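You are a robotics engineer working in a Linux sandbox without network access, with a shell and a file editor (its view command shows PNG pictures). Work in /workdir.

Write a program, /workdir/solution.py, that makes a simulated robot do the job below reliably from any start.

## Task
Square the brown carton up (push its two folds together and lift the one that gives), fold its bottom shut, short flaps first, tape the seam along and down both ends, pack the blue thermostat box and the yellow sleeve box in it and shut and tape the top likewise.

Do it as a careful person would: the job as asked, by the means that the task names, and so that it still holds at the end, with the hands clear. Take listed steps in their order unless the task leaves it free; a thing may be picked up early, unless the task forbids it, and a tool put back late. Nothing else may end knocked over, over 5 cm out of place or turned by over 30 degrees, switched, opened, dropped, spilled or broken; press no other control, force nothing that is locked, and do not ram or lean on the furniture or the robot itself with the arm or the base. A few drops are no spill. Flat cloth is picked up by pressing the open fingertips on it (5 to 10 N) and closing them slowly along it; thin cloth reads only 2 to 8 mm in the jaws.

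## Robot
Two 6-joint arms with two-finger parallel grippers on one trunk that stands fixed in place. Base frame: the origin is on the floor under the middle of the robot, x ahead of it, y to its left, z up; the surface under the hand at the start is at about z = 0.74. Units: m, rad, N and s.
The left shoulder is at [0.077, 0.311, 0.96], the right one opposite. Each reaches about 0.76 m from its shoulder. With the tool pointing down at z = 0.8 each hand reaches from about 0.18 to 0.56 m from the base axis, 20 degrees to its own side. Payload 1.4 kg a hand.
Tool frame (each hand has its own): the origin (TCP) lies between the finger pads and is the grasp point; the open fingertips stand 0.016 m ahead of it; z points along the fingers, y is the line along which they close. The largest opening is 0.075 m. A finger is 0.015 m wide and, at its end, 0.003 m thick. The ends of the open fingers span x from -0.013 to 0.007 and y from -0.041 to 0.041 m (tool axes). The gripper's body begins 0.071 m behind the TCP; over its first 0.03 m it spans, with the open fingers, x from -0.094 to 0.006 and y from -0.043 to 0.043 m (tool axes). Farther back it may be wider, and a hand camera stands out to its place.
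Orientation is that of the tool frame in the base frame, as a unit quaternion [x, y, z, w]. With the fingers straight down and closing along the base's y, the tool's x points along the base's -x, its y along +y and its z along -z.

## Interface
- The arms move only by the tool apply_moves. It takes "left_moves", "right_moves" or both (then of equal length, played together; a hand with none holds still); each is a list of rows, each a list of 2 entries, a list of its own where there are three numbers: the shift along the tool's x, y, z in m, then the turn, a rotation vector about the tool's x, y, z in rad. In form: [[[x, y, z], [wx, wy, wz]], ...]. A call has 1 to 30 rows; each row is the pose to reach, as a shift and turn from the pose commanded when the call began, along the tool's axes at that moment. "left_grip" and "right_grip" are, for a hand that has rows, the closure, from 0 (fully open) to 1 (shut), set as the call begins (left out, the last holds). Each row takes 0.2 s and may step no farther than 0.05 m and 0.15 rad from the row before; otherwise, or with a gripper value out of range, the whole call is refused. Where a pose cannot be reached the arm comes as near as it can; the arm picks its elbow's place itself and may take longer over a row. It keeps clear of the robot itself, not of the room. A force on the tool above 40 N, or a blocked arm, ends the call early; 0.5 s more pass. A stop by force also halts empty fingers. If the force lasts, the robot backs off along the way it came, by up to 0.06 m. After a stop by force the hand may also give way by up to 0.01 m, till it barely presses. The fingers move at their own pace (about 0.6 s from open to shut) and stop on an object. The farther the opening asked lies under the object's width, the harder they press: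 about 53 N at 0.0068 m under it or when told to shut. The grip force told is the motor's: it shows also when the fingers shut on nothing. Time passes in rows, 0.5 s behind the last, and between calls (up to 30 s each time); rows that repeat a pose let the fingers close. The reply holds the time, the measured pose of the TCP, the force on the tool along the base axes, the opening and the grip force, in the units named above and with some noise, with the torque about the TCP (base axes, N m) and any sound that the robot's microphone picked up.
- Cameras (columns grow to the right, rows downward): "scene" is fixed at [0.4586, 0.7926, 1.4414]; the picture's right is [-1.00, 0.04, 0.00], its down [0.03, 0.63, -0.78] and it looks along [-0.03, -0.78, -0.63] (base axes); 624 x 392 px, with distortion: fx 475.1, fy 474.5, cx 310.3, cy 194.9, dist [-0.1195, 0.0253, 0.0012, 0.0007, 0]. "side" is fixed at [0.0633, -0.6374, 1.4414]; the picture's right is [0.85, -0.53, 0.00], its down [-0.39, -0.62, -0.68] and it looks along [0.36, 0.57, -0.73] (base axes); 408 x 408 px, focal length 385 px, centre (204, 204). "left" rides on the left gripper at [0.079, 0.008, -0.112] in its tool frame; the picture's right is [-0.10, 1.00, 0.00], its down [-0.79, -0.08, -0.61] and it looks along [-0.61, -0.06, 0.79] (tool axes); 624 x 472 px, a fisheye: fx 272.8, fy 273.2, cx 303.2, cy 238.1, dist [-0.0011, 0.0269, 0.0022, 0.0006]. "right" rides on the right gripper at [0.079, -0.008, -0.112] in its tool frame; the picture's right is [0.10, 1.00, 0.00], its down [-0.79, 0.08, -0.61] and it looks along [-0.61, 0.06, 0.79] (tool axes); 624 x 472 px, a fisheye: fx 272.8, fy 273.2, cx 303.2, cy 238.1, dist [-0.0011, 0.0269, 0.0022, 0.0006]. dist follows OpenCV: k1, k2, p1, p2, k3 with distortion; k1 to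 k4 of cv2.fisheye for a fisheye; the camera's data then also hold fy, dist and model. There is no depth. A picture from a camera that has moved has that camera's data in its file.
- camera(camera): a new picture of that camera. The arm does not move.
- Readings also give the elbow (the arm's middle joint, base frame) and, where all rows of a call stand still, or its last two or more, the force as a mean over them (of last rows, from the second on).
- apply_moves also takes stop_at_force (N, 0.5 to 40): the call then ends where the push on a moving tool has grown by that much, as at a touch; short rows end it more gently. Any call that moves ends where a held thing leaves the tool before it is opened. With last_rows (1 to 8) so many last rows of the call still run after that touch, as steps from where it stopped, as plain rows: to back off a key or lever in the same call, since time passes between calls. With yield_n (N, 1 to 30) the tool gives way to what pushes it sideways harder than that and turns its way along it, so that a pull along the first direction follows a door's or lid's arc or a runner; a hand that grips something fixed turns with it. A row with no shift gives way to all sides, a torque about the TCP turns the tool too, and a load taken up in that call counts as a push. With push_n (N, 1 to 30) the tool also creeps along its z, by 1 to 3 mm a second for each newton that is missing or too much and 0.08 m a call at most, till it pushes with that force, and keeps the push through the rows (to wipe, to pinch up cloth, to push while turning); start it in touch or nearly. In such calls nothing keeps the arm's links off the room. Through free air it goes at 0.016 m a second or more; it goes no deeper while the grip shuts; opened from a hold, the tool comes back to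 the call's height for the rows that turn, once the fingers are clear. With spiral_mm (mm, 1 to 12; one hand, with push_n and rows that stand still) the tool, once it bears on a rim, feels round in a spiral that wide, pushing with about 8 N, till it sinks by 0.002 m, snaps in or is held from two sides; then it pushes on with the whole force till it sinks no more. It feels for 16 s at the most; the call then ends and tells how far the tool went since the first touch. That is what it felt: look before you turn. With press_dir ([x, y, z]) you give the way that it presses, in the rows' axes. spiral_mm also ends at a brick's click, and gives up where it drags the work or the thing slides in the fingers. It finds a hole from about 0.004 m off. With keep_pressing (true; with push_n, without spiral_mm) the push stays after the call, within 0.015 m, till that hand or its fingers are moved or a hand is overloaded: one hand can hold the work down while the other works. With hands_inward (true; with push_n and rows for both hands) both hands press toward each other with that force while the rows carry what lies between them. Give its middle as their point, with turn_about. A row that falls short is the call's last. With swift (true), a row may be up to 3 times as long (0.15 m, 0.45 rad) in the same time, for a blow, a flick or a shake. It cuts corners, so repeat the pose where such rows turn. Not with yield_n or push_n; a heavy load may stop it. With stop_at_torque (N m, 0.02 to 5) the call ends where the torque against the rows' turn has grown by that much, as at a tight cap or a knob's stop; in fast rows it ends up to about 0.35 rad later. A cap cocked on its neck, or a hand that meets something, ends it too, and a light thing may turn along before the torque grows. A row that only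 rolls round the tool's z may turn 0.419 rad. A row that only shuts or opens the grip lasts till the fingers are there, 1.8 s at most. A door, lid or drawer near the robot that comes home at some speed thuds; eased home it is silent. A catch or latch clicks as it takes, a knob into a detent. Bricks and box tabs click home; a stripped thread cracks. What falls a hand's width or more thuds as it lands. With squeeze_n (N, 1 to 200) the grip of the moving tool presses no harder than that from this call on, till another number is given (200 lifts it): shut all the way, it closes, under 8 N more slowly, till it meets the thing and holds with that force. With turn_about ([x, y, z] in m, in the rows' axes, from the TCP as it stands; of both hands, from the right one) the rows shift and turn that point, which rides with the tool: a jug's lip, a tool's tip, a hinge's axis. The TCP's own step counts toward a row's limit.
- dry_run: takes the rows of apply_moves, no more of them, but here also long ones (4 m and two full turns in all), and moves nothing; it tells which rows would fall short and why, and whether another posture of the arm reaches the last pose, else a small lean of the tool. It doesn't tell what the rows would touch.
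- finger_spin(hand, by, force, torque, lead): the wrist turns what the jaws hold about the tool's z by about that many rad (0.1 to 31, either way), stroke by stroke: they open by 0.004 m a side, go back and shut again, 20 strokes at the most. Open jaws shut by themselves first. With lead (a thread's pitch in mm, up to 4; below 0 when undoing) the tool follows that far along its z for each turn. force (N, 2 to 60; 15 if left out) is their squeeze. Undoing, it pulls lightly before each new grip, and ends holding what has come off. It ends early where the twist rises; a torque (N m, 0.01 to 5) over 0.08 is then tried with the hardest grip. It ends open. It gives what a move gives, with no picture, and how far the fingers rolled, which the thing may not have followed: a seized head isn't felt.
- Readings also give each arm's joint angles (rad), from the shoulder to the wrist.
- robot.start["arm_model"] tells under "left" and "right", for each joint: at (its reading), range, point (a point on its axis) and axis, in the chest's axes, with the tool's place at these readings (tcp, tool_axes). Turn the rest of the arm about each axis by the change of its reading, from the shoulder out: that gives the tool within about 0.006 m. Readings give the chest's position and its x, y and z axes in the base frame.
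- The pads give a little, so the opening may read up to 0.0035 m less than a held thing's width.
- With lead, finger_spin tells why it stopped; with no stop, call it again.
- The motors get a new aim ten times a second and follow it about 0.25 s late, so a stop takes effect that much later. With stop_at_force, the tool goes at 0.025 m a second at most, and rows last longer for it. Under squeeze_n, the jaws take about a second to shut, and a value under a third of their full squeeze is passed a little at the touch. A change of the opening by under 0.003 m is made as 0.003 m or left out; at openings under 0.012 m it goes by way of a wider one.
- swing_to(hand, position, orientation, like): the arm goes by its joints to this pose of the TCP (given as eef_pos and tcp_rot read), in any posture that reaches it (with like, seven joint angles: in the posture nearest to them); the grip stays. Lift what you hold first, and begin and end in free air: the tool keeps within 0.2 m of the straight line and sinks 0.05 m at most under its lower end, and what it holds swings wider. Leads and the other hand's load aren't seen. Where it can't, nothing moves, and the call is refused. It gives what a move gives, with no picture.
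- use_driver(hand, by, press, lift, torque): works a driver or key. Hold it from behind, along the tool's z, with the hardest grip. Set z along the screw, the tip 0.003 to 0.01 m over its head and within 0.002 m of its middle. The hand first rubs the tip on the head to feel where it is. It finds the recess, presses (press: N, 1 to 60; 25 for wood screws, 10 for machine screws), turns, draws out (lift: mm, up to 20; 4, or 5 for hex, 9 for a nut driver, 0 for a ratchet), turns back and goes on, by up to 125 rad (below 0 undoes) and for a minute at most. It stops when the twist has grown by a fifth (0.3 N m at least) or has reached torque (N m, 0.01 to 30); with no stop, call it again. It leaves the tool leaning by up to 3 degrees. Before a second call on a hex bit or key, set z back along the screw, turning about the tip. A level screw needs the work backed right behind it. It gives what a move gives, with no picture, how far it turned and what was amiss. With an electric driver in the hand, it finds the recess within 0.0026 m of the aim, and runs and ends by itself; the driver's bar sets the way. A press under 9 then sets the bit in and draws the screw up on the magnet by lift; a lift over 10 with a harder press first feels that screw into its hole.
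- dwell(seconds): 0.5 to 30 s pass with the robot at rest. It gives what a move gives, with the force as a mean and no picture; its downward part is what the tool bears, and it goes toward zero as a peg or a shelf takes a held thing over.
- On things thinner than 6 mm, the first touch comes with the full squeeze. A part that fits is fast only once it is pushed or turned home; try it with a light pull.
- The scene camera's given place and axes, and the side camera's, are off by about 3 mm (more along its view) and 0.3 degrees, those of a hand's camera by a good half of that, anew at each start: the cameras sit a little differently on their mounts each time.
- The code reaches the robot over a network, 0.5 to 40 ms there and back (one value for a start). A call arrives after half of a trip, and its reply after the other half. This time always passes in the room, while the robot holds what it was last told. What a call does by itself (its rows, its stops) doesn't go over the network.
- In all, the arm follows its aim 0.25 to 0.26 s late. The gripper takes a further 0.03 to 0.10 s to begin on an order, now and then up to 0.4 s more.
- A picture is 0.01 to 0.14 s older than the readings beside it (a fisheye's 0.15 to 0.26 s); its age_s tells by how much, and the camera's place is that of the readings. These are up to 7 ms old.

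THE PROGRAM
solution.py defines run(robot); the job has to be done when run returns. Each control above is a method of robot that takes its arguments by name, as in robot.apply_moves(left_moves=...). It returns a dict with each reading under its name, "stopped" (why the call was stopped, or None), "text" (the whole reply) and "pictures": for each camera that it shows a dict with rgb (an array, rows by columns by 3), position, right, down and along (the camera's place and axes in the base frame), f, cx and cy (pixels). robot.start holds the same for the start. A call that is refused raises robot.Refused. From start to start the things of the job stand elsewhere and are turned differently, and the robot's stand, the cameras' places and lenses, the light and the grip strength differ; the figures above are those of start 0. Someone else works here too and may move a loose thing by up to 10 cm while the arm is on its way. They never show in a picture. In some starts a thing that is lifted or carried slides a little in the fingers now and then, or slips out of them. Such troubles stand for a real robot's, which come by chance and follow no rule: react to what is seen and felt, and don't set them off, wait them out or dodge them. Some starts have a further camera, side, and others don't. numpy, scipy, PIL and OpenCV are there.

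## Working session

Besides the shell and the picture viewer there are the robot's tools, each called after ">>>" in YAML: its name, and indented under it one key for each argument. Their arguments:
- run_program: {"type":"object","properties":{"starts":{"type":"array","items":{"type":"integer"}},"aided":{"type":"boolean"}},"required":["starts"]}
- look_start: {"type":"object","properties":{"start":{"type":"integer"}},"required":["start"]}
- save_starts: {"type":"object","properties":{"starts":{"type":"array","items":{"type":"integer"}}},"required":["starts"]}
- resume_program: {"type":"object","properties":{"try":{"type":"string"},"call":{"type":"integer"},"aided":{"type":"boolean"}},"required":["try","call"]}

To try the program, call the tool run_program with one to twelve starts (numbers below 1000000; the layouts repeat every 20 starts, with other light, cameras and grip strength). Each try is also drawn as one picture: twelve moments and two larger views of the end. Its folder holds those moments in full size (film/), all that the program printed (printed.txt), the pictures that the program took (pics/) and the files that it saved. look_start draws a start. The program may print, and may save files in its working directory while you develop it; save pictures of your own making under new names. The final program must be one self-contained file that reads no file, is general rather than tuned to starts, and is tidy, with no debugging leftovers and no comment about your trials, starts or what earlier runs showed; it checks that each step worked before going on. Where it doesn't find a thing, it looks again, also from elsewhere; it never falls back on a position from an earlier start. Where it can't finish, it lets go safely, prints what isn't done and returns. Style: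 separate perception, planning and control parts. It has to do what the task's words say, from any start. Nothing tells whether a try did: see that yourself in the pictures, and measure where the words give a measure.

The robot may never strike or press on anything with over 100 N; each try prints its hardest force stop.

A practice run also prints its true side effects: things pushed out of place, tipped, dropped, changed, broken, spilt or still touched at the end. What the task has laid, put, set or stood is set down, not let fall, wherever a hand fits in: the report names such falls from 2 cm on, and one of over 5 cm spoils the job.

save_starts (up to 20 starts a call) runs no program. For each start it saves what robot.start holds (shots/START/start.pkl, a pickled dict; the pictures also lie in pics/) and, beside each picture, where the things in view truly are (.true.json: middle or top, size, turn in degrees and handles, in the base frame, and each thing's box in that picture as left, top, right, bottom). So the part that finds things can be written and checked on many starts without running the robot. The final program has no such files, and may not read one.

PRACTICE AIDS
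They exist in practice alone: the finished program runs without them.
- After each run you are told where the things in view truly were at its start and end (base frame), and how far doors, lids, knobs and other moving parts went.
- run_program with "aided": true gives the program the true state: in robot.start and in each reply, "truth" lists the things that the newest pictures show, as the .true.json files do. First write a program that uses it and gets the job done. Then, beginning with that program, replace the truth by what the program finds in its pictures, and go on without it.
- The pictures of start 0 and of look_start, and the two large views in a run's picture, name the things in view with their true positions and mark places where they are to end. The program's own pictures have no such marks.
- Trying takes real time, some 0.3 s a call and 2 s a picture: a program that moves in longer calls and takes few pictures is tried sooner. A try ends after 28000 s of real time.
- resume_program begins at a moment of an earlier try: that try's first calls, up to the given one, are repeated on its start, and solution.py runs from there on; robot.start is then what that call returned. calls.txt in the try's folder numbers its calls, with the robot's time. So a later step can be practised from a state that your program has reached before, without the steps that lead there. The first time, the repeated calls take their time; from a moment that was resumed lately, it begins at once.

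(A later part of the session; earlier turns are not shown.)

```bash
cd /workdir && ls src dev && wc -l src/*.py && cat src/x_exp.py | head -80 && cat dev/build.sh
```

```text
dev:
build.sh
calfit.py
cam.py
camfits.pkl
col.py
crop.sh
ctl.py
exp1.py
exp10.py
exp11.py
exp12.py
exp13.py
exp14.py
exp15.py
exp16.py
exp17.py
exp18.py
exp19.py
exp2.py
exp20.py
exp21.py
exp22.py
exp23.py
exp24.py
exp25.py
exp3.py
exp4.py
exp5.py
exp5b.py
exp6.py
exp7.py
exp8.py
exp9.py
fake.py
gun.py
kin.py
layouts.json
lg
lg.sh
lib.py
mk.sh
mock.py
mock2.py
mock3.py
mock_extra.py
mont.py
old_t_cal.py
opt_tape.py
py
rec.py
show.sh
sol.py
sp
t.py

src:
a_geom.py
b_things.py
c_see.py
d_plan.py
e_control.py
f_cell.py
g_steps.py
h_carton.py
i_flaps.py
j_tape.py
x_exp.py
y_run.py
z_dev.py
   292 src/a_geom.py
   183 src/b_things.py
   367 src/c_see.py
   144 src/d_plan.py
   139 src/e_control.py
   127 src/f_cell.py
   215 src/g_steps.py
   328 src/h_carton.py
   162 src/i_flaps.py
   241 src/j_tape.py
    22 src/x_exp.py
    11 src/y_run.py
    87 src/z_dev.py
  2318 total
def lay_tape(cell, carton, hold, keep):
    body = cell.body
    cell.travel("right", roller_way(carton, cell.held["right"], [WAITING])[0])
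    held = feel_and_look(cell, "right", GUN_IN_HAND)
    def roll(path, step=0.005, rest=0, tell=False):
        body.heard = ""
        body.move(step=step, turn=3, rest=rest, right=roller_way(carton, held, path))
        p = carton.rim.inv() @ (body.pose("right") @ held.base @ ROLLER)
        log('R', np.round(path[-1], 3), np.round(p * 1e3), body.heard)
        if tell: tell_gun(carton, path[-1])
    roll([WAITING] + ONTO_FIRST_END[:1], 0.015)
    for s in ONTO_FIRST_END[1:]: roll([s], rest=3)
    for z in np.arange(-0.052, -0.003, 0.008): roll([(-END, z, 10, 5, 0)])
    roll(FIRST_HALF, 0.006)
    body.move(step=0.012, rest=2, left=[holding(carton, hold, height) for height in (0.002, 0.025)] + [
        keeping(carton, keep, *stage) for stage in ((0.025, 0), (0.003, 0), (0.003, 10))])
    roll(SECOND_HALF[:2])
    for s in SECOND_HALF[2:-1]: roll([s])
    for z in np.arange(-0.016, -0.065, -0.008): roll([(END, z, 49, -4, 0)])
    for l in (46, 43, 40, 37, 34, 31): roll([(END, -0.064, l, -4, 0)], tell=l in (46, 40))
    body.move(step=0.015, right=roller_way(carton, held, LEAVING))
    raise Trouble('end')
#!/bin/bash
# build.sh [last step or -] [step rundirs...]  -> development build (resumes at that step in whichever run matches)
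cd /workdir; L=${1:--}; [ "$L" = - ] && L=None; S=$2; shift; shift
( cat src/[a-z]_*.py; echo "LAST=$L"; if [ -n "$S" ]; then echo "RESUME=('$*'.split(),$S)"; for d in $*; do echo $d $(grep "== step $S " runs/$d/log.txt) >&2; done; else echo "RESUME=None"; fi ) > solution.py
```

```bash
cd /workdir && cat src/y_run.py src/z_dev.py
```

```text
STEPS = [survey, calibrate, find_things, clear_the_table, slide_into_place, square_up,
         stand_bottom_up, crease_short_flaps, fold_flaps, tape_seam, turn_over, stand_upright, pack, fold_flaps,
         tape_seam, put_gun_back, clear_hands]


def run(robot):
    cell = Cell(robot)
    for step in STEPS:
        step(cell)


# ---- development harness
import pickle as _pk, time as _time, traceback as _tb, os as _os
np.set_printoptions(precision=3, suppress=True, linewidth=170, legacy='1.25')
_LOG = open('log.txt', 'w'); _JL = open('joints.txt', 'w'); _D = dict(k=0, truth={}, fresh=set(), t0=_time.time(), nfit=0, clock=0)
def log(*a): print(*[round(x, 3) if isinstance(x, float) else x for x in a], file=_LOG, flush=True)
class _Robot:
    def __init__(s, r): s._r = r; s.Refused = r.Refused; s.start = r.start; _note(r.start)
    def __getattr__(s, name):
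        def call(**a):
            _D['k'] += 1; r = getattr(s._r, name)(**a)
            if name != 'camera': _D['fresh'] = set(); _D['clock'] = r.get('clock', 0)
            else: r['pictures'][a['camera']]['call'] = _D['k']
            _note(r); return r
        return call
def _note(r):
    for t in r.get('truth') or []:
        n = t['name'].replace('brown carton ', ''); _D['truth'][n] = t; _D['fresh'].add(n)
def log_move(body, rows, r):
    o = f" [{_D['k']}] t={r.get('clock', 0):.0f}"
    for h in rows:
        a, m = body.aims[h], body.readings[h]
        if h + '_moment' in r and 'mock' not in _os.getcwd(): print(_D['k'], int(h == 'right'), int(bool(body.carried[h])), *IDEAL[h].joints(a), *body.q[h], *r[h + '_wrist_force'], *r[h + '_moment'], file=_JL, flush=True)
        o += f" {h[0]} {body.pose(h).p} e{np.round((m.p - a.p) * 1e3)} {a.apart(m)[1]:.1f}d F{np.round(r[h + '_wrist_force'])} w{body.opening[h]:.3f}"
    log(o)
    extra = [l for l in r['text'].split('\n') if l and not l.startswith(('clock', 'left_', 'right_', 'chest', 'left joints', 'right joints'))]
    if extra: log('   TEXT', str(extra)[:200])
def _true(thing):
    T, F = _D['truth'], _D['fresh']
    if thing.name != 'carton':
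        n = 'red tape gun' if thing.name == 'tape gun' else thing.name
        if n not in F: return ''
        t = T[n]; c = thing.base @ (Z * t['size'][2] / 2); o = f"err {np.round((c - t['centre']) * 1e3)} yaw {wrap(thing.base.yaw - t['yaw'], 180):.1f} tilt {t['tilt']}"
        if 'handles' in t: o += f" handle {np.round((thing.base @ [-.0933, -.017, .029] - t['handles'][0]) * 1e3)}"
        return o
    W = {k: w.p for k, (_, w) in thing.walls().items()}; o = ''
    for n in ('brown carton', 'back wall', 'left wall', 'right wall'):
        if n in F:
            c = np.array(T[n]['centre']); k = min(W, key=lambda k: np.linalg.norm(W[k] - c)); o += f" {k[0]}{np.round((W[k] - c) * 1e3).astype(int)}"
    return o + ' | ' + ' '.join('%s=%.0f' % (''.join(w[0] for w in k.split()), T[k]['now']) for k in sorted(F) if 'now' in T[k] and (abs(T[k]['now']) > 4 and k not in ('back wall', 'right wall')))
def tell(tag='', cam='scene'):
    if 'mock' in _os.getcwd(): return
    _D['robot'].camera(camera=cam); T, F = _D['truth'], _D['fresh']; c = T.get('brown carton', {}) if 'brown carton' in F else {}
    log(f"T [{_D['k']}] {tag}", c.get('centre'), c.get('yaw'), c.get('tilt'), ' '.join('%s=%.0f' % (''.join(w[0] for w in k.split()), T[k]['now']) for k in sorted(F) if 'now' in T[k] and (abs(T[k]['now']) > 2.5 and k not in ('back wall',))))
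def tell_gun(carton, stage):
    if 'mock' in _os.getcwd(): return
    tell(stage); T = _D['truth']; t = T['red tape gun']
    if 'red tape gun' not in _D['fresh']: return
    c = np.array(t['centre']); d = c - t['handles'][0]; Q = Q0 = carton.rim.R @ rx(-stage[2]) @ NOSE_DOWN
    for _ in range(3): Q = from_rotvec(np.cross(unit(Q @ [.0933, .017, 0]), unit(d))) @ Q
    w = [np.array(T[k]['centre']) for k in ('left wall', 'right wall')]; m = carton.rim.inv() @ np.mean(w, axis=0)
    log('   roller', np.round((carton.rim.inv() @ (c + Q @ [.1415, -.05, 0])) * 1e3), 'tilt', np.round(carton.rim.R.T @ to_rotvec(Q @ Q0.T) / DEG, 1), 'carton', np.round((m + Z * HEIGHT / 2) * 1e3))
def log_fit(fit):
    t = fit.thing; _D['nfit'] += 1
    log(f"# [{_D['k']}] fit{_D['nfit']} {t.name[:6]} q={fit.quality:.2f}", ' '.join(f"{p.name[:2]}{m}/{s}" for p, m, s in zip(fit.pictures, fit.match, fit.seen)),
        ' '.join(f"{k}={getattr(t, k):.3f}" if k in 'xyz' else f"{k}={getattr(t, k):.0f}" for k in fit.names), f"sd{max(fit.errors.get('x', 0), fit.errors.get('y', 0)) * 1e3:.1f}", _true(t))
    pics = [dict(name=p.name, data={k: v for k, v in p.data.items() if k != 'rgb'}, camera=p.camera, doubt=p.doubt, spheres=p.spheres, screens=p.screens, usable=np.packbits(p.usable > .5)) for p in fit.pictures]
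    _dump(dict(thing=t, guess=fit.guess, doubts=dict(zip(fit.names, fit.scale)), pics=pics, cameras=fit.cameras, truth={k: _D['truth'][k] for k in _D['fresh']}), 'fit%d.pkl' % _D['nfit'])
class _P(_pk.Pickler):
    def persistent_id(s, o):
        if isinstance(o, _Robot): return 'robot'
        if isinstance(o, type) and globals().get(o.__name__) is o and o.__module__ == Pose.__module__: return o.__name__
        if o is IDEAL['left']: return 'left'
        if o is IDEAL['right']: return 'right'
class _U(_pk.Unpickler):
    def persistent_load(s, n): return _D.get('robot') if n == 'robot' else IDEAL[n] if n in IDEAL else globals()[n]
def _dump(o, f):
    with open(f, 'wb') as h: _P(h).dump(o)
def run(robot):
    robot = _D['robot'] = _Robot(robot); first = 0
    if RESUME:
        r = robot._r.dwell(seconds=0.5); q = np.delete(r['left_joint angles'] + r['right_joint angles'], [2, 9]); first = RESUME[1]
        cell, _D['k'], _D['truth'] = min((_U(open('/workdir/runs/%s/step%d.pkl' % (d, first), 'rb')).load() for d in RESUME[0]),
                                         key=lambda c: np.abs(np.r_[c[0].body.q['left'], c[0].body.q['right']] - q).sum()); _D['k'] += 1
        cell.__dict__ = {**Cell(_pk.load(open('/workdir/shots/0/start.pkl', 'rb')) and type('R', (), dict(start=_pk.load(open('/workdir/shots/0/start.pkl', 'rb'))))).__dict__, **cell.__dict__}
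    else: cell = Cell(robot)
    for i, step in enumerate(STEPS + [None]):
        if i < first: continue
        _dump((cell, _D['k'], _D['truth']), 'step%d.pkl' % i)
        log(f"== step {i} {getattr(step, '__name__', 'end')} at call {_D['k']} t={_D['clock']:.0f} real={_time.time() - _D['t0']:.0f}")
        if step is None or i == LAST: break
        try: do_step(cell, step) if 'do_step' in globals() else step(cell)
        except Exception as e:
            log('!!', repr(e), '' if isinstance(e, Trouble) else _tb.format_exc()); print('failed in', step.__name__, repr(e)[:100]); break
    if 'mock' not in _os.getcwd():
        for c in ('scene', 'left', 'right'): robot.camera(camera=c)
```

```bash
cd /workdir && rm src/x_exp.py && cat src/a_geom.py src/b_things.py
```

```text
"""Erects a carton, packs two boxes in it and tapes it shut, with two arms.

The parts are geometry, perception, planning, control and the steps of the job.
Places are in the base frame, in metres and newtons. Angles that are written out are degrees.
"""
from itertools import product

import cv2
import numpy as np
from scipy.spatial.transform import Rotation

# ---------------------------------------------------------------------------------------------
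# Geometry
# ---------------------------------------------------------------------------------------------

DEG = np.pi / 180
TABLE = 0.74
X, Y, Z = np.eye(3)
DOWN = np.diag([-1.0, 1.0, -1.0])
HANDS = ("left", "right")
SIDE = {"left": 1.0, "right": -1.0}
OTHER = {"left": "right", "right": "left"}


class Trouble(Exception):
    """A step did not work."""


def unit(v):
    v = np.asarray(v, float)
    return v / (np.linalg.norm(v, axis=-1, keepdims=True) + 1e-12)


def about(axis, angle):
    """Rotations about a coordinate axis (0, 1 or 2), for an angle or an array of them in rad."""
    i, j = (axis + 1) % 3, (axis + 2) % 3
    R = np.zeros(np.shape(angle) + (3, 3))
    R[..., axis, axis] = 1
    R[..., i, i] = R[..., j, j] = np.cos(angle)
    R[..., j, i] = np.sin(angle)
    R[..., i, j] = -R[..., j, i]
    return R


def rx(degrees):
    return about(0, degrees * DEG)


def ry(degrees):
    return about(1, degrees * DEG)


def rz(degrees):
    return about(2, degrees * DEG)


def sin(degrees):
    return np.sin(degrees * DEG)


def cos(degrees):
    return np.cos(degrees * DEG)


def wrap(degrees, period=360):
    return (degrees + period / 2) % period - period / 2


def from_rotvec(w):
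    return Rotation.from_rotvec(w).as_matrix()


def to_rotvec(R):
    return Rotation.from_matrix(R).as_rotvec()


def frame(z, x):
    """The rotation with this z axis whose x axis is nearest to the one given."""
    z = unit(z)
    x = unit(np.asarray(x, float) - z * (z @ x))
    return np.column_stack([x, np.cross(z, x), z])


def heading(azimuth, dip=0.0):
    return np.array([cos(azimuth) * cos(dip), sin(azimuth) * cos(dip), -sin(dip)])


class Pose:
    """A place and an orientation; pose @ other composes poses or carries points."""

    def __init__(self, p=(0, 0, 0), R=np.eye(3)):
        self.p, self.R = np.array(p, float), np.array(R, float)

    def __matmul__(self, other):
        if isinstance(other, Pose):
            return Pose(self.p + self.R @ other.p, self.R @ other.R)
        return self.p + np.asarray(other, float) @ self.R.T

    def inv(self):
        return Pose(-self.R.T @ self.p, self.R.T)

    def shifted(self, d):
        return Pose(self.p + d, self.R)

    def raised(self, dz):
        return self.shifted(Z * dz)

    def backed(self, distance):
        return self.shifted(-self.R[:, 2] * distance)

    def toward(self, other, share):
        turn = to_rotvec(self.R.T @ other.R)
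        return Pose(self.p + share * (other.p - self.p), self.R @ from_rotvec(share * turn))

    def apart(self, other):
        """Distance and angle in degrees between two poses."""
        turn = np.linalg.norm(to_rotvec(self.R.T @ other.R))
        return np.linalg.norm(self.p - other.p), turn / DEG

    @property
    def yaw(self):
        return np.arctan2(self.R[1, 0], self.R[0, 0]) / DEG


def on_table(x, y, yaw, z=0.0):
    return Pose([x, y, TABLE + z], rz(yaw))


# An arm has six joints, counted without the fixed third reading.

JOINT_LOW = np.array([-2.583, -1.535, 0.49, -1.535, 0.035, -2.059])
JOINT_HIGH = np.array([3.019, 2.059, 3.054, 1.535, 3.106, 2.059])
UPPER_ARM = np.array([0, 0, 0.264])
FOREARM = np.array([0.245, 0, 0.06])
WRIST = np.array([0, 0, -0.074])
HAND = np.array([0.044, 0, 0.1663])
FINGERTIP = np.array([0, 0, 0.016])
OPEN = 0.075
MOTOR_STIFFNESS = np.array([120, 120, 120, 13, 13, 10])
CARRYING_STIFFNESS = np.array([300, 300, 400, 14.5, 14.5, 9])
LINK_GIVE = np.array([0, 0.05, 0.06, 0.35, 0.5, 0]) * DEG
# How far an arm may truly be from its readings: joint angles, base, camera place, camera axes.
ARM_DOUBTS = np.array([0.5, 0.7, 0.6, 4, 1.6, 4] + [0.003] * 3 + [0.0017] * 3 + [0.2] * 3)


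def row_of_spheres(a, b, count, radius):
    return [(*p, radius) for p in np.linspace(a, b, count)]


# The arm's bulk, as spheres (x, y, z, radius) in the frames of its links.
LINK_SPHERES = (
    np.array(row_of_spheres((0, 0, 0.05), UPPER_ARM, 5, 0.042)),
    np.array(row_of_spheres((0, 0.018, 0), (0.06, 0.018, 0.06), 2, 0.04)
             + row_of_spheres((0, -0.018, 0), (0.06, -0.018, 0.06), 2, 0.04)
             + row_of_spheres((0.1, 0, 0.06), FOREARM, 5, 0.034)),
    np.array(row_of_spheres((0, 0, 0), WRIST, 3, 0.037) + [(0.05, 0, -0.074, 0.03)]))
BODY_SPHERES = np.array(
    [(x, y, -0.088, 0.021) for x in (-0.074, -0.044, -0.014) for y in (-0.024, 0.024)]
    + row_of_spheres((-0.044, 0, -0.12), (-0.044, 0, -0.175), 3, 0.033)
    + row_of_spheres((0.005, 0, -0.143), (0.055, 0, -0.132), 3, 0.009)
    + [(0.086, 0, -0.128, 0.021)])
FINGER_SPHERES = np.array([
    (0, 0.002, 0.009, 0.007), (-0.008, 0.006, -0.008, 0.011), (-0.008, 0.011, -0.03, 0.014),
    (-0.032, 0.011, -0.032, 0.013), (-0.011, 0.015, -0.055, 0.017),
    (-0.044, 0.015, -0.053, 0.017), (-0.078, 0.015, -0.056, 0.017)])


def hand_spheres(opening):
    finger = FINGER_SPHERES + [0, opening / 2, 0, 0]
    return np.vstack([finger, finger * [1, -1, 1, 1], BODY_SPHERES])


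def nudged(pose, change):
    """A pose shifted (m) and turned (degrees) along its own axes."""
    return pose @ Pose(change[:3], from_rotvec(change[3:] * DEG))


def joint_margin(q):
    return np.minimum(q - JOINT_LOW, JOINT_HIGH - q).min(axis=-1)


class Arm:
    """An arm's kinematics in terms of its readings. Without errors (see ARM_DOUBTS) it is the
    ideal arm that the robot itself reckons with; with them, the arm as it truly stands."""

    def __init__(self, hand, errors=None):
        self.hand, self.sign = hand, -SIDE[hand]
        self.base = np.array([0.06, 0.3 * SIDE[hand], 0.96])
        self.offsets, self.give, self.mount_error = np.zeros(6), np.zeros(6), np.zeros(6)
        if errors is not None:
            # The readings' place is true at the arm's home, whatever the joints' errors are.
            home = Pose([0.35, 0.3 * SIDE[hand], 0.95], DOWN)
            q = self.joints(home)
            self.offsets, self.give, self.mount_error = errors[:6] * DEG, LINK_GIVE, errors[9:]
            self.base = self.base + home.p - self.tool(q).p + errors[6:9]

    def links(self, q):
        """Origins and rotations of upper arm, forearm, wrist and tool, for arrays of angles."""
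        q, s = np.asarray(q, float) + self.offsets, self.sign
        waist = about(2, s * q[..., 0])
        upper = waist @ about(1, q[..., 1])
        fore = upper @ about(1, q[..., 2] - np.pi / 2)
        wrist = fore @ about(1, q[..., 3] - np.pi / 2)
        tool = wrist @ about(0, -s * (q[..., 4] - np.pi / 2)) @ about(2, -s * q[..., 5]) @ DOWN
        shoulder = self.base + 0.02 * waist[..., 0]
        elbow = shoulder + upper @ UPPER_ARM
        bend = elbow + fore @ FOREARM
        return (shoulder, upper), (elbow, fore), (bend, wrist), (
            bend + wrist @ WRIST + tool @ HAND, tool)

    def torques(self, q, loads):
        """Joint torques with which the hand exerts these (force, point) loads."""
        (shoulder, upper), (elbow, _), (bend, wrist), (_, tool) = self.links(q)
        s, centre = self.sign, bend + wrist @ WRIST
        points = np.array([self.base, shoulder, elbow, bend, centre, centre])
        axes = np.array([s * Z, *[upper[:, 1]] * 3, -s * wrist[:, 0], s * tool[:, 2]])
        return sum((np.cross(at - points, force) * axes).sum(axis=1) for force, at in loads)

    def sag(self, q):
        """How far the links give under the arm's own weight."""
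        if not self.give.any():
            return 0
        tcp, tool = self.links(q)[3]
        torques = self.torques(q, [(-7 * Z, tcp + tool @ [-0.04, 0, -0.095])])
        return self.give * torques * [0, 3.9, 1.7, 1.5, 1, 0]

    def tool(self, q):
        return Pose(*self.links(q + self.sag(q))[3])

    def camera(self, q, mount):
        return nudged(self.tool(q) @ mount, self.mount_error)

    def joints(self, pose):
        """Elbow-up readings for a tool pose; beyond reach the arm is stretched toward it."""
        centre = pose.p - pose.R @ HAND - self.base
        waist = np.arctan2(centre[1], centre[0])
        M = about(2, -waist) @ pose.R @ DOWN
        pitch = np.arctan2(M[0, 2], M[2, 2])
        sway, roll = -np.arcsin(np.clip(M[1, 2], -1, 1)), np.arctan2(M[1, 0], M[1, 1])
        out = np.hypot(centre[0], centre[1]) - 0.02 - WRIST[2] * np.sin(pitch)
        up = centre[2] - WRIST[2] * np.cos(pitch)
        a, b = UPPER_ARM[2], np.linalg.norm(FOREARM)
        bend = np.arccos(np.clip((out * out + up * up - a * a - b * b) / (2 * a * b), -1, 1))
        shoulder = np.arctan2(out, up) - np.arctan2(b * np.sin(bend), a + b * np.cos(bend))
        elbow, s = bend + np.arctan2(FOREARM[2], FOREARM[0]), self.sign
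        q = np.array([s * waist, shoulder, elbow, pitch - shoulder - elbow + np.pi,
                      np.pi / 2 - s * sway, -s * roll]) - self.offsets
        return q - self.sag(q)

    def margin(self, q):
        """How far the joints are from their limits, in rad."""
        return np.minimum(joint_margin(q), joint_margin(q + self.offsets))

    def spheres(self, q, tool_spheres):
        """Centres (..., n, 3) and radii (n) of the arm with the given spheres on its tool."""
        groups = LINK_SPHERES + (tool_spheres,)
        centres = [origin[..., None, :] + group[:, :3] @ np.swapaxes(R, -1, -2)
                   for (origin, R), group in zip(self.links(q), groups)]
        return np.concatenate(centres, axis=-2), np.concatenate([g[:, 3] for g in groups])


IDEAL = {hand: Arm(hand) for hand in HANDS}


class Block:
    """A box with its pose at the middle."""

    def __init__(self, pose, size):
        self.pose, self.half = pose, np.array(size, float) / 2

    def distance(self, points):
        beyond = np.abs((points - self.pose.p) @ self.pose.R) - self.half
        return np.linalg.norm(np.maximum(beyond, 0), axis=-1) + np.minimum(beyond.max(axis=-1), 0)

    def corners(self):
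        signs = [(x, y, z) for x in (-1, 1) for y in (-1, 1) for z in (-1, 1)]
        return self.pose @ (self.half * signs)

    def grown(self, border):
        return Block(self.pose, 2 * (self.half + border))

    def spheres(self):
        """Spheres (x, y, z, radius) that roughly fill it."""
        radius = np.clip(self.half.min(), 0.01, 0.02)
        reaches = np.maximum(self.half - 0.8 * radius, 0)
        grid = product(*[np.linspace(-r, r, int(np.ceil(1.2 * r / radius - 0.3)) + 1) * (r > radius / 4)
                         for r in reaches])
        return np.array([(*(self.pose @ point), radius) for point in grid])


SHELF = Block(Pose([0.045, 0, 0.825]), [0.254, 0.864, 0.062])
MAST = Block(Pose([-0.06, 0, 1.3]), [0.07, 0.07, 0.9])


# ---------------------------------------------------------------------------------------------
# The things of the job, as sets of blocks with a few named measures
# ---------------------------------------------------------------------------------------------

class Thing:
    """Something on the table or, with the tool's pose as its origin, in a hand.

    Its measures are attributes; but() gives a changed copy. blocks() are the parts that have its
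    colour, solids() all that an arm could run into.
    """

    origin = Pose(Z * TABLE)
    x = y = z = yaw = pitch = roll = 0.0

    def __init__(self, **measures):
        self.__dict__.update(measures)

    def but(self, **measures):
        return type(self)(**{**self.__dict__, **measures})

    @property
    def base(self):
        turn = rz(self.yaw) @ ry(self.pitch) @ rx(self.roll)
        return self.origin @ Pose([self.x, self.y, self.z], turn)

    def at(self, pose):
        """A copy with its base at this pose."""
        local = self.origin.inv() @ pose
        angles = Rotation.from_matrix(local.R).as_euler("ZYX", degrees=True)
        return self.but(**dict(zip(("x", "y", "z", "yaw", "pitch", "roll"), [*local.p, *angles])))

    def moved_from(self, other):
        """How far it lies from another estimate; a degree counts as 2 mm."""
        distance, angle = self.base.apart(other.base)
        return distance + 0.002 * angle

    def solids(self):
        return self.blocks()

    def probes(self):
        """Points in its base frame, and whether they show its colour (1) or not (-1)."""
        blocks = self.blocks()
        areas = np.array([np.sort(block.half)[1:].prod() for block in blocks])
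        rng = np.random.default_rng(0)
        points = [block.pose @ (block.half * 0.95 * np.sin(rng.uniform(-1.6, 1.6, (count, 3))))
                  for block, count in zip(blocks, np.ceil(70 * areas / areas.sum()).astype(int))]
        points = self.base.inv() @ np.vstack(points)
        return points, np.ones(len(points))


BOX_SIZE = np.array([0.135, 0.054, 0.04])


class Box(Thing):
    """One of the boxes to pack, with x along it."""

    def blocks(self):
        return [Block(self.base @ Pose(Z * BOX_SIZE[2] / 2), BOX_SIZE)]


HANDLE, HANDLE_SIZE = np.array([-0.0888, -0.017, 0.029]), np.array([0.13, 0.0215, 0.032])
ROLL = np.array([0.0353, 0.0093, 0.029])
ROLLER = np.array([0.1415, -0.05, 0.029])
HUB_RADIUS = 0.0365


class Gun(Thing):
    """The tape gun, on its side, with x from the handle to the nose. It is known by its red."""

    name, colour = "tape gun", "red"

    def blocks(self):
        base, across = self.base, 2 * HUB_RADIUS * 0.987
        hub = [Block(base @ Pose(ROLL + Z * 0.023, rz(turn)), [across, across * 0.199, 0.001])
               for turn in np.arange(0, 180, 22.5)]
        return hub + [Block(base @ Pose(HANDLE), HANDLE_SIZE - 0.004 * (1 - axis)) for axis in (X, Y, Z)]

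    def solids(self):
        base = self.base
        roll = [Block(base @ Pose(ROLL, rz(turn)), [0.107, 0.044, 0.058]) for turn in (0, 45, 90, 135)]
        return roll + [Block(base @ Pose(HANDLE), HANDLE_SIZE),
                       Block(base @ Pose([0.113, -0.037, 0.029]), [0.081, 0.05, 0.058])]


class Leaflet(Thing):
    """The instruction board, leaning back from its foot. It is known by its brown drawings."""

    name, colour = "leaflet", "card"
    DRAWINGS = ((0.152, 0.195, 0.07, 0.05), (0.05, 0.195, 0.08, 0.03), (-0.15, 0.242, 0.06, 0.025),
                (0.057, 0.087, 0.06, 0.02), (-0.043, 0.075, 0.075, 0.05),
                (-0.145, 0.067, 0.085, 0.062))
    BLANKS = [(0, y, z) for y in np.linspace(-0.19, 0.19, 9) for z in (0.015, 0.14, 0.285)]

    @property
    def board(self):
        return self.base @ Pose(R=ry(28))

    def blocks(self):
        return [Block(self.board @ Pose([0, y, z]), [0.001, width, height])
                for y, z, width, height in self.DRAWINGS]

    def solids(self):
        return [Block(self.board @ Pose([0.01, 0, 0.152]), [0.024, 0.42, 0.304]),
                Block(self.base @ Pose([0.135, 0, 0.07]), [0.12, 0.42, 0.14])]

    def probes(self):
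        points, signs = super().probes()
        blanks = self.base.inv() @ self.board @ self.BLANKS
        return np.vstack([points, blanks]), np.concatenate([signs, -np.ones(len(blanks))])


LENGTH, WIDTH, HEIGHT, FLAP, CARD = 0.21, 0.15, 0.101, 0.075, 0.0036
FLAPS = ("near", "left", "far", "right")


class Carton(Thing):
    """The tube of four walls with its flaps.

    Its own frame has x across, y along the seam and z along the tube, toward the four flaps that
    are being worked on. These are named as seen from the robot and bent inward by so many degrees;
    'under' is the bend of the four at the other end. 'wall' is 90 when it is square. It lies with
    its z toward the robot, or stands.
    """

    lying, wall, under, sway = False, 90.0, 0.0, 0.0
    near = left = far = right = 0.0
    name, colour = "carton", "card"

    @property
    def pose(self):
        if self.lying:
            return self.base @ Pose(Z * (CARD + WIDTH * sin(self.wall) / 2), ry(-90))
        below = FLAP if self.under < 45 else CARD / 2
        return self.base @ Pose(Z * below, ry(self.sway)) @ Pose(Z * HEIGHT / 2)

    @property
    def rim(self):
        """The frame at the middle of the long flaps' hinges."""
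        return self.pose @ Pose(Z * HEIGHT / 2)

    def walls(self):
        """For each wall its length and its frame: x outward, y along it."""
        h, s = WIDTH * sin(self.wall) / 2, WIDTH * cos(self.wall) / 2
        walls = {"near": (LENGTH, (-h, s), 180), "far": (LENGTH, (h, -s), 0),
                 "left": (WIDTH, (0, LENGTH / 2), self.wall),
                 "right": (WIDTH, (0, -LENGTH / 2), self.wall + 180)}
        pose = self.pose
        return {name: (length, pose @ Pose([*at, 0], rz(turn)) @ Pose(X * CARD / 2))
                for name, (length, at, turn) in walls.items()}

    def hinge(self, name):
        """The frame on a flap's hinge: x outward, z along the unbent flap."""
        length, wall = self.walls()[name]
        return wall @ Pose(Z * (HEIGHT / 2 - CARD * (length == WIDTH)))

    def flap(self, name, bend):
        """The same frame, turned with the flap."""
        return self.hinge(name) @ Pose(R=ry(-bend))

    def sheared(self, wall, fixed):
        """A copy with another wall angle, in which the named wall has stayed in its place."""
        other = self.but(wall=wall)
        shift = self.walls()[fixed][1].p - other.walls()[fixed][1].p
        return other.but(x=self.x + shift[0], y=self.y + shift[1])

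    def blocks(self):
        blocks = []
        for name, (length, wall) in self.walls().items():
            half = HEIGHT / 2 - CARD * (length == WIDTH)
            blocks.append(Block(wall, [CARD, length, 2 * half]))
            for end, bend in ((np.eye(3), getattr(self, name)), (rx(180), self.under)):
                hinge = wall @ Pose(end[:, 2] * half, end @ ry(-bend))
                blocks.append(Block(hinge @ Pose(Z * FLAP / 2), [CARD, length - 0.005, FLAP]))
        return blocks

    def hull(self):
        """One block round it."""
        pose = self.pose
        corners = pose.inv() @ np.vstack([block.corners() for block in self.blocks()])
        low, high = corners.min(axis=0), corners.max(axis=0)
        return Block(pose @ Pose((low + high) / 2), high - low)
```

```bash
cd /workdir && cat src/d_plan.py src/e_control.py src/f_cell.py
```

```text
# ---------------------------------------------------------------------------------------------
# Planning
# ---------------------------------------------------------------------------------------------

WANTED_GAP = 0.025
MAST_ZONE = MAST.grown(0.018)


class Room:
    """What one arm has to keep clear of: the table, the robot, blocks and the other arm, which is
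    given as its room and its joint angles."""

    def __init__(self, arm, tool_spheres, blocks, other=None):
        self.arm, self.tool_spheres, self.blocks, self.other = arm, tool_spheres, blocks, other

    def true_and_reckoned(self, q):
        """The arm's spheres as it truly stands with what it holds, and as the robot reckons them."""
        return (self.arm.spheres(q, self.tool_spheres),
                IDEAL[self.arm.hand].spheres(q, self.tool_spheres[:len(hand_spheres(0))]))

    def gap(self, q, table=TABLE):
        """The least distance to anything, for arrays of joint angles."""
        true, reckoned = own = self.true_and_reckoned(q)
        gaps = [(true[0][..., 2] - true[1]).min(axis=-1) - table]
        for (centres, radii), blocks in ((true, self.blocks + [SHELF]), (reckoned, [SHELF, MAST_ZONE])):
            gaps += [(block.distance(centres) - radii).min(axis=-1) for block in blocks]
        if self.other:
            gaps.append(gap_between(own, self.other[0].true_and_reckoned(self.other[1])))
        return np.min(gaps, axis=0)

    def gap_to(self, q, other, other_q):
        return gap_between(self.true_and_reckoned(q), other.true_and_reckoned(other_q))


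def gap_between(one_arm, other_arm):
    gaps = []
    for (a, a_radii), (b, b_radii) in zip(one_arm, other_arm):
        squares = ((a ** 2).sum(axis=-1)[..., None] + (b ** 2).sum(axis=-1)[..., None, :]
                   - 2 * a @ np.swapaxes(b, -1, -2))
        apart = np.sqrt(np.maximum(squares, 0)) - a_radii[:, None] - b_radii
        gaps.append(apart.min(axis=(-1, -2)))
    return np.minimum(*gaps)


def ease(rooms, ways):
    """How easily the arms take their poses, stage by stage: the least of all gaps (the fingers may
    touch the table) and joint margins, of which 0.1 rad counts as 0.01 m."""
    q = {hand: np.array([rooms[hand].arm.joints(pose) for pose in way]) for hand, way in ways.items()}
    worst = min(min(0.1 * rooms[hand].arm.margin(q[hand]).min(),
                    rooms[hand].gap(q[hand], TABLE - 0.025).min()) for hand in ways)
    if len(ways) == 2:
        worst = min(worst, rooms["left"].gap_to(q["left"], rooms["right"], q["right"]).min())
    return worst


def choose(options, rate, what, enough=0.02, least=0.0):
    """The first option that rates high enough, or else the best."""
    best, best_rating = None, least
    for option in options:
        rating = rate(option)
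        if rating > best_rating:
            best, best_rating = option, rating
        if rating >= enough:
            break
    if best is None:
        raise Trouble(f"the arms have no room to {what}")
    log("choose", what, best if isinstance(best, tuple) and np.isscalar(best[0]) else "", round(best_rating, 3)) #dev
    return best


def sample_routes(knots, count):
    """Evenly spread joint angles (routes, count, 6) along routes (routes, knots, 6)."""
    legs = np.abs(np.diff(knots, axis=1)).max(axis=-1) + 1e-6
    marks = np.cumsum(legs, axis=1) - legs
    along = np.linspace(0, 1, count)[None] * legs.sum(axis=1)[:, None]
    shares = np.clip((along[:, :, None] - marks[:, None]) / legs[:, None], 0, 1)
    return knots[:, :1] + shares @ np.diff(knots, axis=1)


def find_route(room, start, goal):
    """Joint-space knots from start to goal that keep clear, as short as a random search finds."""
    rng = np.random.default_rng(0)
    ends = [(q, room.gap(q) - 0.003) for q in (start, goal)]

    def slack(knots, count):
        q = sample_routes(knots, count)
        needed = WANTED_GAP
        for end, gap in ends:
            needed = np.minimum(needed, gap + 0.03 * np.abs(q - end).max(axis=-1))
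        return (room.gap(q) - needed).min(axis=1)

    best = np.array([start, goal])
    best_slack = slack(best[None], 60)[0]
    for vias, spread in ((1, 0.2), (1, 0.45), (2, 0.3), (2, 0.55), (3, 0.4), (3, 0.7), (3, 0.15)):
        if best_slack >= 0:
            return best
        middle = sample_routes(best[None], vias + 2)[0]
        knots = middle + spread * rng.normal(size=(200, vias + 2, 6)) * [0.7, 0.7, 0.7, 1, 1, 1]
        knots = np.clip(knots, JOINT_LOW + 0.15, JOINT_HIGH - 0.15)
        knots[:, 0], knots[:, -1] = start, goal
        knots = knots[np.argsort(np.linalg.norm(np.diff(knots, axis=1), axis=-1).sum(axis=1))]
        rough = slack(knots, 14)
        for k in np.argsort(-np.minimum(rough, 0), kind="stable")[:25]:
            fine = slack(knots[k:k + 1], 80)[0]
            if fine > best_slack:
                best, best_slack = knots[k], fine
            if best_slack >= 0:
                break
    if best_slack < -0.012:
        raise Trouble(f"there is no clear way for the {room.arm.hand} arm")
    return best


def viewpoints(room, mount, target, near=0.2, far=0.42, steepness=35, gap=0.045):
    """Clear postures in which the hand's camera has the target in view, above its fingers.
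    Returns their joint angles and the camera's places."""
    low, high = [-1.2, -0.6, 0.7, -1.2, 0.35, -1.85], [1.3, 1.5, 2.4, 1.35, 2.8, 1.85]
    q = np.random.default_rng(0).uniform(low, high, (70000, 6))
    tcp, tool = room.arm.links(q)[3]
    places = tcp + tool @ mount.p
    distance = np.linalg.norm(target - places, axis=1)
    sight = np.einsum("nij,ni->nj", tool @ mount.R, unit(target - places))
    good = ((distance > near) & (distance < far) & (sight[:, 2] > 0.8)
            & (places[:, 2] - target[2] > distance * sin(steepness))
            & (np.abs(sight[:, 0]) < 0.4) & (np.abs(sight[:, 1] + 0.3) < 0.17))
    q, places = q[good], places[good]
    clear = (room.gap(q) > gap) & np.isinf(cast(target, places - target, [SHELF]))
    if not clear.any():
        raise Trouble(f"the {room.arm.hand} hand finds no place to look from")
    return q[clear], places[clear]


def spread_out(postures, start, count):
    """Some postures that differ much from each other, each followed by the nearest."""
    chosen = [postures[np.argmin(np.linalg.norm(postures - start, axis=1))]]
    while len(chosen) < count:
        apart = np.linalg.norm(postures[:, None] - chosen, axis=-1).min(axis=1)
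        chosen.append(postures[np.argmax(apart)])
    tour = [start]
    while chosen:
        tour.append(chosen.pop(np.argmin(np.linalg.norm(chosen - tour[-1], axis=1))))
    return tour[1:]


# ---------------------------------------------------------------------------------------------
# Control
# ---------------------------------------------------------------------------------------------

class Stopped(Trouble):
    """A move ended early."""


class Press(Pose):
    """A pose in which the hand exerts a force at a point."""

    def __init__(self, pose, force, point):
        super().__init__(pose.p, pose.R)
        self.loads = [(np.array(force, float), np.array(point, float))]


class Body:
    """Both arms. Poses that go in and out are true ones; 'aims' are what the robot is told, which
    allow for the arms' errors and for how far their soft joints yield to loads."""

    def __init__(self, robot):
        self.robot, self.arms = robot, dict(IDEAL)
        self._read(robot.start)
        self.aims = dict(self.readings)
        self.closure = {hand: 1 - self.opening[hand] / OPEN for hand in HANDS}
        self.carried = {hand: [] for hand in HANDS}
        self.adrift, self.heard = set(), ""

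    def _read(self, reply):
        self.readings = {hand: Pose(reply[hand + "_eef_pos"],
                                    Rotation.from_quat(reply[hand + "_tcp_rot"]).as_matrix())
                         for hand in HANDS}
        self.q = {hand: np.delete(reply[hand + "_joint angles"], 2) for hand in HANDS}
        self.opening = {hand: reply[hand + "_gripper_width"] for hand in HANDS}

    def pose(self, hand):
        return self.arms[hand].tool(self.q[hand])

    def spheres(self, hand):
        return self.arms[hand].spheres(self.q[hand], hand_spheres(self.opening[hand]))

    def aim(self, hand, pose):
        arm = self.arms[hand]
        q = arm.joints(pose)
        if arm.margin(q) < -0.03:
            log("reach", hand, pose.p, q) #dev
            raise Trouble(f"a pose is out of the {hand} arm's reach")
        weights = [(weight * Z, pose @ point) for weight, point in self.carried[hand]]
        q = (q + arm.torques(q, getattr(pose, "loads", [])) * (1 / MOTOR_STIFFNESS + arm.give)
             + arm.torques(q, weights) * (1 / CARRYING_STIFFNESS + arm.give))
        return IDEAL[hand].tool(np.clip(q, JOINT_LOW + 0.005, JOINT_HIGH - 0.005))

    def move(self, step=0.03, turn=7.0, rest=0, grip=None, options=None, **ways):
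        """Moves one hand or both, in step with each other, through the poses given under their
        names; each row is at most 'step' and 'turn' long. 'rest' rows let the arms settle."""
        ways = {hand: [self.aim(hand, pose) for pose in way] for hand, way in ways.items()}
        rows, last = {hand: [] for hand in ways}, {hand: self.aims[hand] for hand in ways}
        for k in range(max(map(len, ways.values()))):
            goals = {hand: way[min(k, len(way) - 1)] for hand, way in ways.items()}
            lengths = np.array([last[hand].apart(goals[hand]) for hand in ways]) / [step, turn]
            count = int(lengths.max()) + 1
            for hand in ways:
                rows[hand] += [last[hand].toward(goals[hand], (i + 1) / count) for i in range(count)]
            last = goals
        self._play({hand: rows[hand] + [last[hand]] * rest for hand in ways}, grip, options or {})

    def grip(self, hands, closure, squeeze=200, rows=4):
        """Sets the closure, from 0 (open) to 1 (shut), with the hands held still."""
        self._play({hand: [self.aims[hand]] * rows for hand in hands}, closure,
                   {"squeeze_n": squeeze})

    def relax(self, hand):
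        """Stops a hand from straining against what it holds."""
        self.move(rest=1, **{hand: [self.pose(hand)]})

    def _play(self, rows, closure, options):
        for first in range(0, len(next(iter(rows.values()))), 30):
            order = dict(options)
            for hand, poses in rows.items():
                steps = [self.aims[hand].inv() @ pose for pose in poses[first:first + 30]]
                order[hand + "_moves"] = [[s.p.tolist(), to_rotvec(s.R).tolist()] for s in steps]
                if closure is not None:
                    order[hand + "_grip"] = self.closure[hand] = float(closure)
            try:
                reply = self.robot.apply_moves(**order)
            except self.robot.Refused as refusal:
                raise Trouble(f"a move was refused: {refusal}") from refusal
            self._read(reply)
            self.heard += "".join(line for line in reply["text"].splitlines() if "heard" in line)
            self.aims.update({hand: poses[:first + 30][-1] for hand, poses in rows.items()})
            log_move(self, rows, reply) #dev
            if reply["stopped"] or "out of reach" in reply["text"]:
                self.aims.update({hand: self.readings[hand] for hand in rows})
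                self.adrift.update(rows)
                raise Stopped(f"a move stopped: {reply['stopped'] or 'out of reach'}")

    def follow(self, hand, knots, grip=None, rest=3):
        """Runs through a joint-space route in free air."""
        count = int(np.abs(np.diff(knots, axis=0)).max(axis=1).sum() / 0.1) + 2
        way = [self.arms[hand].tool(q) for q in sample_routes(knots[None], count)[0][1:]]
        self.move(step=0.045, turn=8.3, rest=rest, grip=grip, **{hand: way})
        if hand in self.adrift and not self.carried[hand]:
            self.aims[hand] = self.readings[hand]
            self.adrift.discard(hand)


def camera_pose(data):
    return Pose(data["position"], frame(data["along"], data["right"]))


class Eyes:
    """Takes pictures and knows where their cameras are."""

    def __init__(self, robot, body):
        self.robot, self.body = robot, body
        pictures = robot.start["pictures"]
        self.mounts = {hand: body.readings[hand].inv() @ camera_pose(pictures[hand])
                       for hand in HANDS}
        self.fixed = [name for name in pictures if name not in HANDS]

    def take(self, *names):
        return [self.develop(name, self.robot.camera(camera=name)["pictures"][name])
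                for name in names]

    def develop(self, name, data):
        body = self.body
        spheres = [np.concatenate(part)
                   for part in zip(*[body.spheres(hand) for hand in HANDS if hand != name])]
        if name not in HANDS:
            return Picture(name, data, camera_pose(data), (0.003, 0.3), spheres)
        arm, mount = body.arms[name], self.mounts[name]
        q = IDEAL[name].joints(camera_pose(data) @ mount.inv())
        doubt = (0.005, 3.0) if arm is IDEAL[name] else (0.002, 0.4)
        picture = Picture(name, data, arm.camera(q, mount), doubt, spheres)
        picture.hide_gripper(arm.tool(q), body.opening[name])
        picture.joints, picture.mount = q, mount
        return picture


PLACE = {"x": 0.02, "y": 0.02, "yaw": 8}
RESTS = {hand: Pose([0.27, 0.47 * SIDE[hand], 1.0], rz(35 * SIDE[hand]) @ DOWN) for hand in HANDS}


class Cell:
    """The robot and what it knows of the table: moves that keep clear, looks that keep track."""

    def __init__(self, robot):
        self.body = Body(robot)
        self.eyes = Eyes(robot, self.body)
        self.things = {}
        self.held = {hand: None for hand in HANDS}
        self.engaged = set()
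        self.packed, self.gun_home = [], None
        self.unknown = [Block(Pose([0.55, -0.2, TABLE]), [0.8, 1.4, 0.12])]

    # Moving

    def obstacles(self, *ignored):
        return [block for name, thing in self.things.items() if name not in ignored
                for block in thing.solids()]

    def room(self, hand, ignored=(), opening=None, held=None, alone=False):
        body, held = self.body, held or self.held[hand]
        spheres = [hand_spheres(body.opening[hand] if opening is None else opening)]
        if held:
            spheres += [block.spheres() for block in held.but(origin=Pose()).solids()]
        other = None if alone else (self.room(OTHER[hand], alone=True), body.q[OTHER[hand]])
        return Room(body.arms[hand], np.vstack(spheres), self.unknown + self.obstacles(*ignored), other)

    def rooms(self, *ignored, opening=0.0):
        """For planning: each arm's room without the other arm."""
        return {hand: self.room(hand, ignored, opening, alone=True) for hand in HANDS}

    def barred(self, hand, q):
        """Whether the other arm is in the way of these joint angles."""
        room = self.room(hand)
        return room.gap_to(q, *room.other) < WANTED_GAP

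    def travel(self, hand, goal, grip=None):
        """Takes a hand to a pose, or to joint angles, by a clear way."""
        body = self.body
        q = body.arms[hand].joints(goal) if isinstance(goal, Pose) else goal
        if self.barred(hand, q):
            self.rest(OTHER[hand])
        room = self.room(hand, opening=None if grip is None else OPEN * (1 - grip))
        body.follow(hand, find_route(room, body.q[hand], q), grip)

    def rest(self, *hands):
        for hand in hands:
            if hand not in self.engaged and self.body.pose(hand).apart(RESTS[hand])[0] > 0.02:
                q = self.body.arms[hand].joints(RESTS[hand])
                self.body.follow(hand, find_route(self.room(hand), self.body.q[hand], q))

    def view(self, hand, target, towards=None, **limits):
        """A picture of a point from the hand's camera, from near a place or else from close by."""
        mount = self.eyes.mounts[hand]
        q, places = viewpoints(self.room(hand), mount, np.array(target), **limits)
        cost = 0.03 * np.linalg.norm(q - self.body.q[hand], axis=1)
        if towards is not None:
            cost += np.linalg.norm(places - towards, axis=1)
        self.travel(hand, q[np.argmin(cost)])
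        return self.eyes.take(hand)

    # Looking

    def screen(self, pictures, name):
        """Tells the pictures what may hide the named thing."""
        blocks = self.obstacles(name)
        for hand, held in self.held.items():
            if held:
                blocks += held.but(origin=self.body.pose(hand)).solids()
        for picture in pictures:
            picture.screens = [block.grown(0.006) for block in blocks]

    def measure(self, guesses, doubts, pictures, distance=0.14, turn=40):
        """Fits the best of some guesses at a thing, from where they are or else from wherever they
        are found near there. Returns nothing unless the pictures show it well."""
        self.screen(pictures, guesses[0].name)
        fits = []
        for searched, guess in product((False, True), guesses):
            if not fits or fits[-1].quality < 0.8:
                start = search(guess, pictures, distance, turn)[0] if searched else guess
                fits.append(Fit(start, doubts, pictures))
        fit = max(fits, key=lambda f: f.match.sum() * f.quality)
        log_fit(fit) #dev
        vague = max(fit.errors["x"], fit.errors["y"], 0.002 * fit.errors["yaw"]) > 0.004
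        return None if vague or fit.quality < 0.55 else fit.thing

    def look(self, name, doubts=PLACE, hands=HANDS, others=()):
        """Brings a thing up to date, which may also have become one of the others. If need be,
        the hands go where they see it better."""
        guesses = [self.things[name], *others]
        found = self.measure(guesses, doubts, self.eyes.take("scene", *hands))
        self.things[name] = found or self.seek(guesses, doubts, hands)
        return self.things[name]

    def seek(self, guesses, doubts, hands=HANDS, distance=0.14, turn=40):
        """Looks for a thing from several sides until it is found."""
        middle = np.mean([block.pose.p for block in guesses[0].blocks()], axis=0)
        free = [hand for hand in HANDS if not self.held[hand] and hand not in self.engaged]
        pictures = []
        for round_, azimuth in enumerate((100, 160, 60)):
            for hand in [hand for hand in hands if hand in free] or free:
                place = middle + 0.3 * heading(SIDE[hand] * azimuth, -50)
                pictures += self.view(hand, middle, place, far=0.5)
            found = self.measure(guesses, doubts, pictures + self.eyes.take(*self.eyes.fixed),
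                                 distance * (1 + round_), min(turn * (1 + round_ / 2), 180))
            if found:
                return found
        raise Trouble(f"the {guesses[0].name} is not to be seen")

    def approach(self, name, doubts, stances, grip, hands=None):
        """Takes the hands to the poses that stances(thing) gives, and looks at the thing from
        there, over again until it is where it was expected."""
        for _ in range(4):
            expected = self.things[name]
            goals = stances(expected)
            for hand in sorted(goals, key=lambda h: self.barred(h, self.body.arms[h].joints(goals[h]))):
                self.travel(hand, goals[hand], grip)
            thing = self.look(name, doubts, hands or tuple(goals))
            there = all(self.body.pose(hand).apart(goal)[0] < 0.02 for hand, goal in goals.items())
            if there and thing.moved_from(expected) < 0.02:
                return thing
        raise Trouble(f"the {name} does not stay in its place")
```

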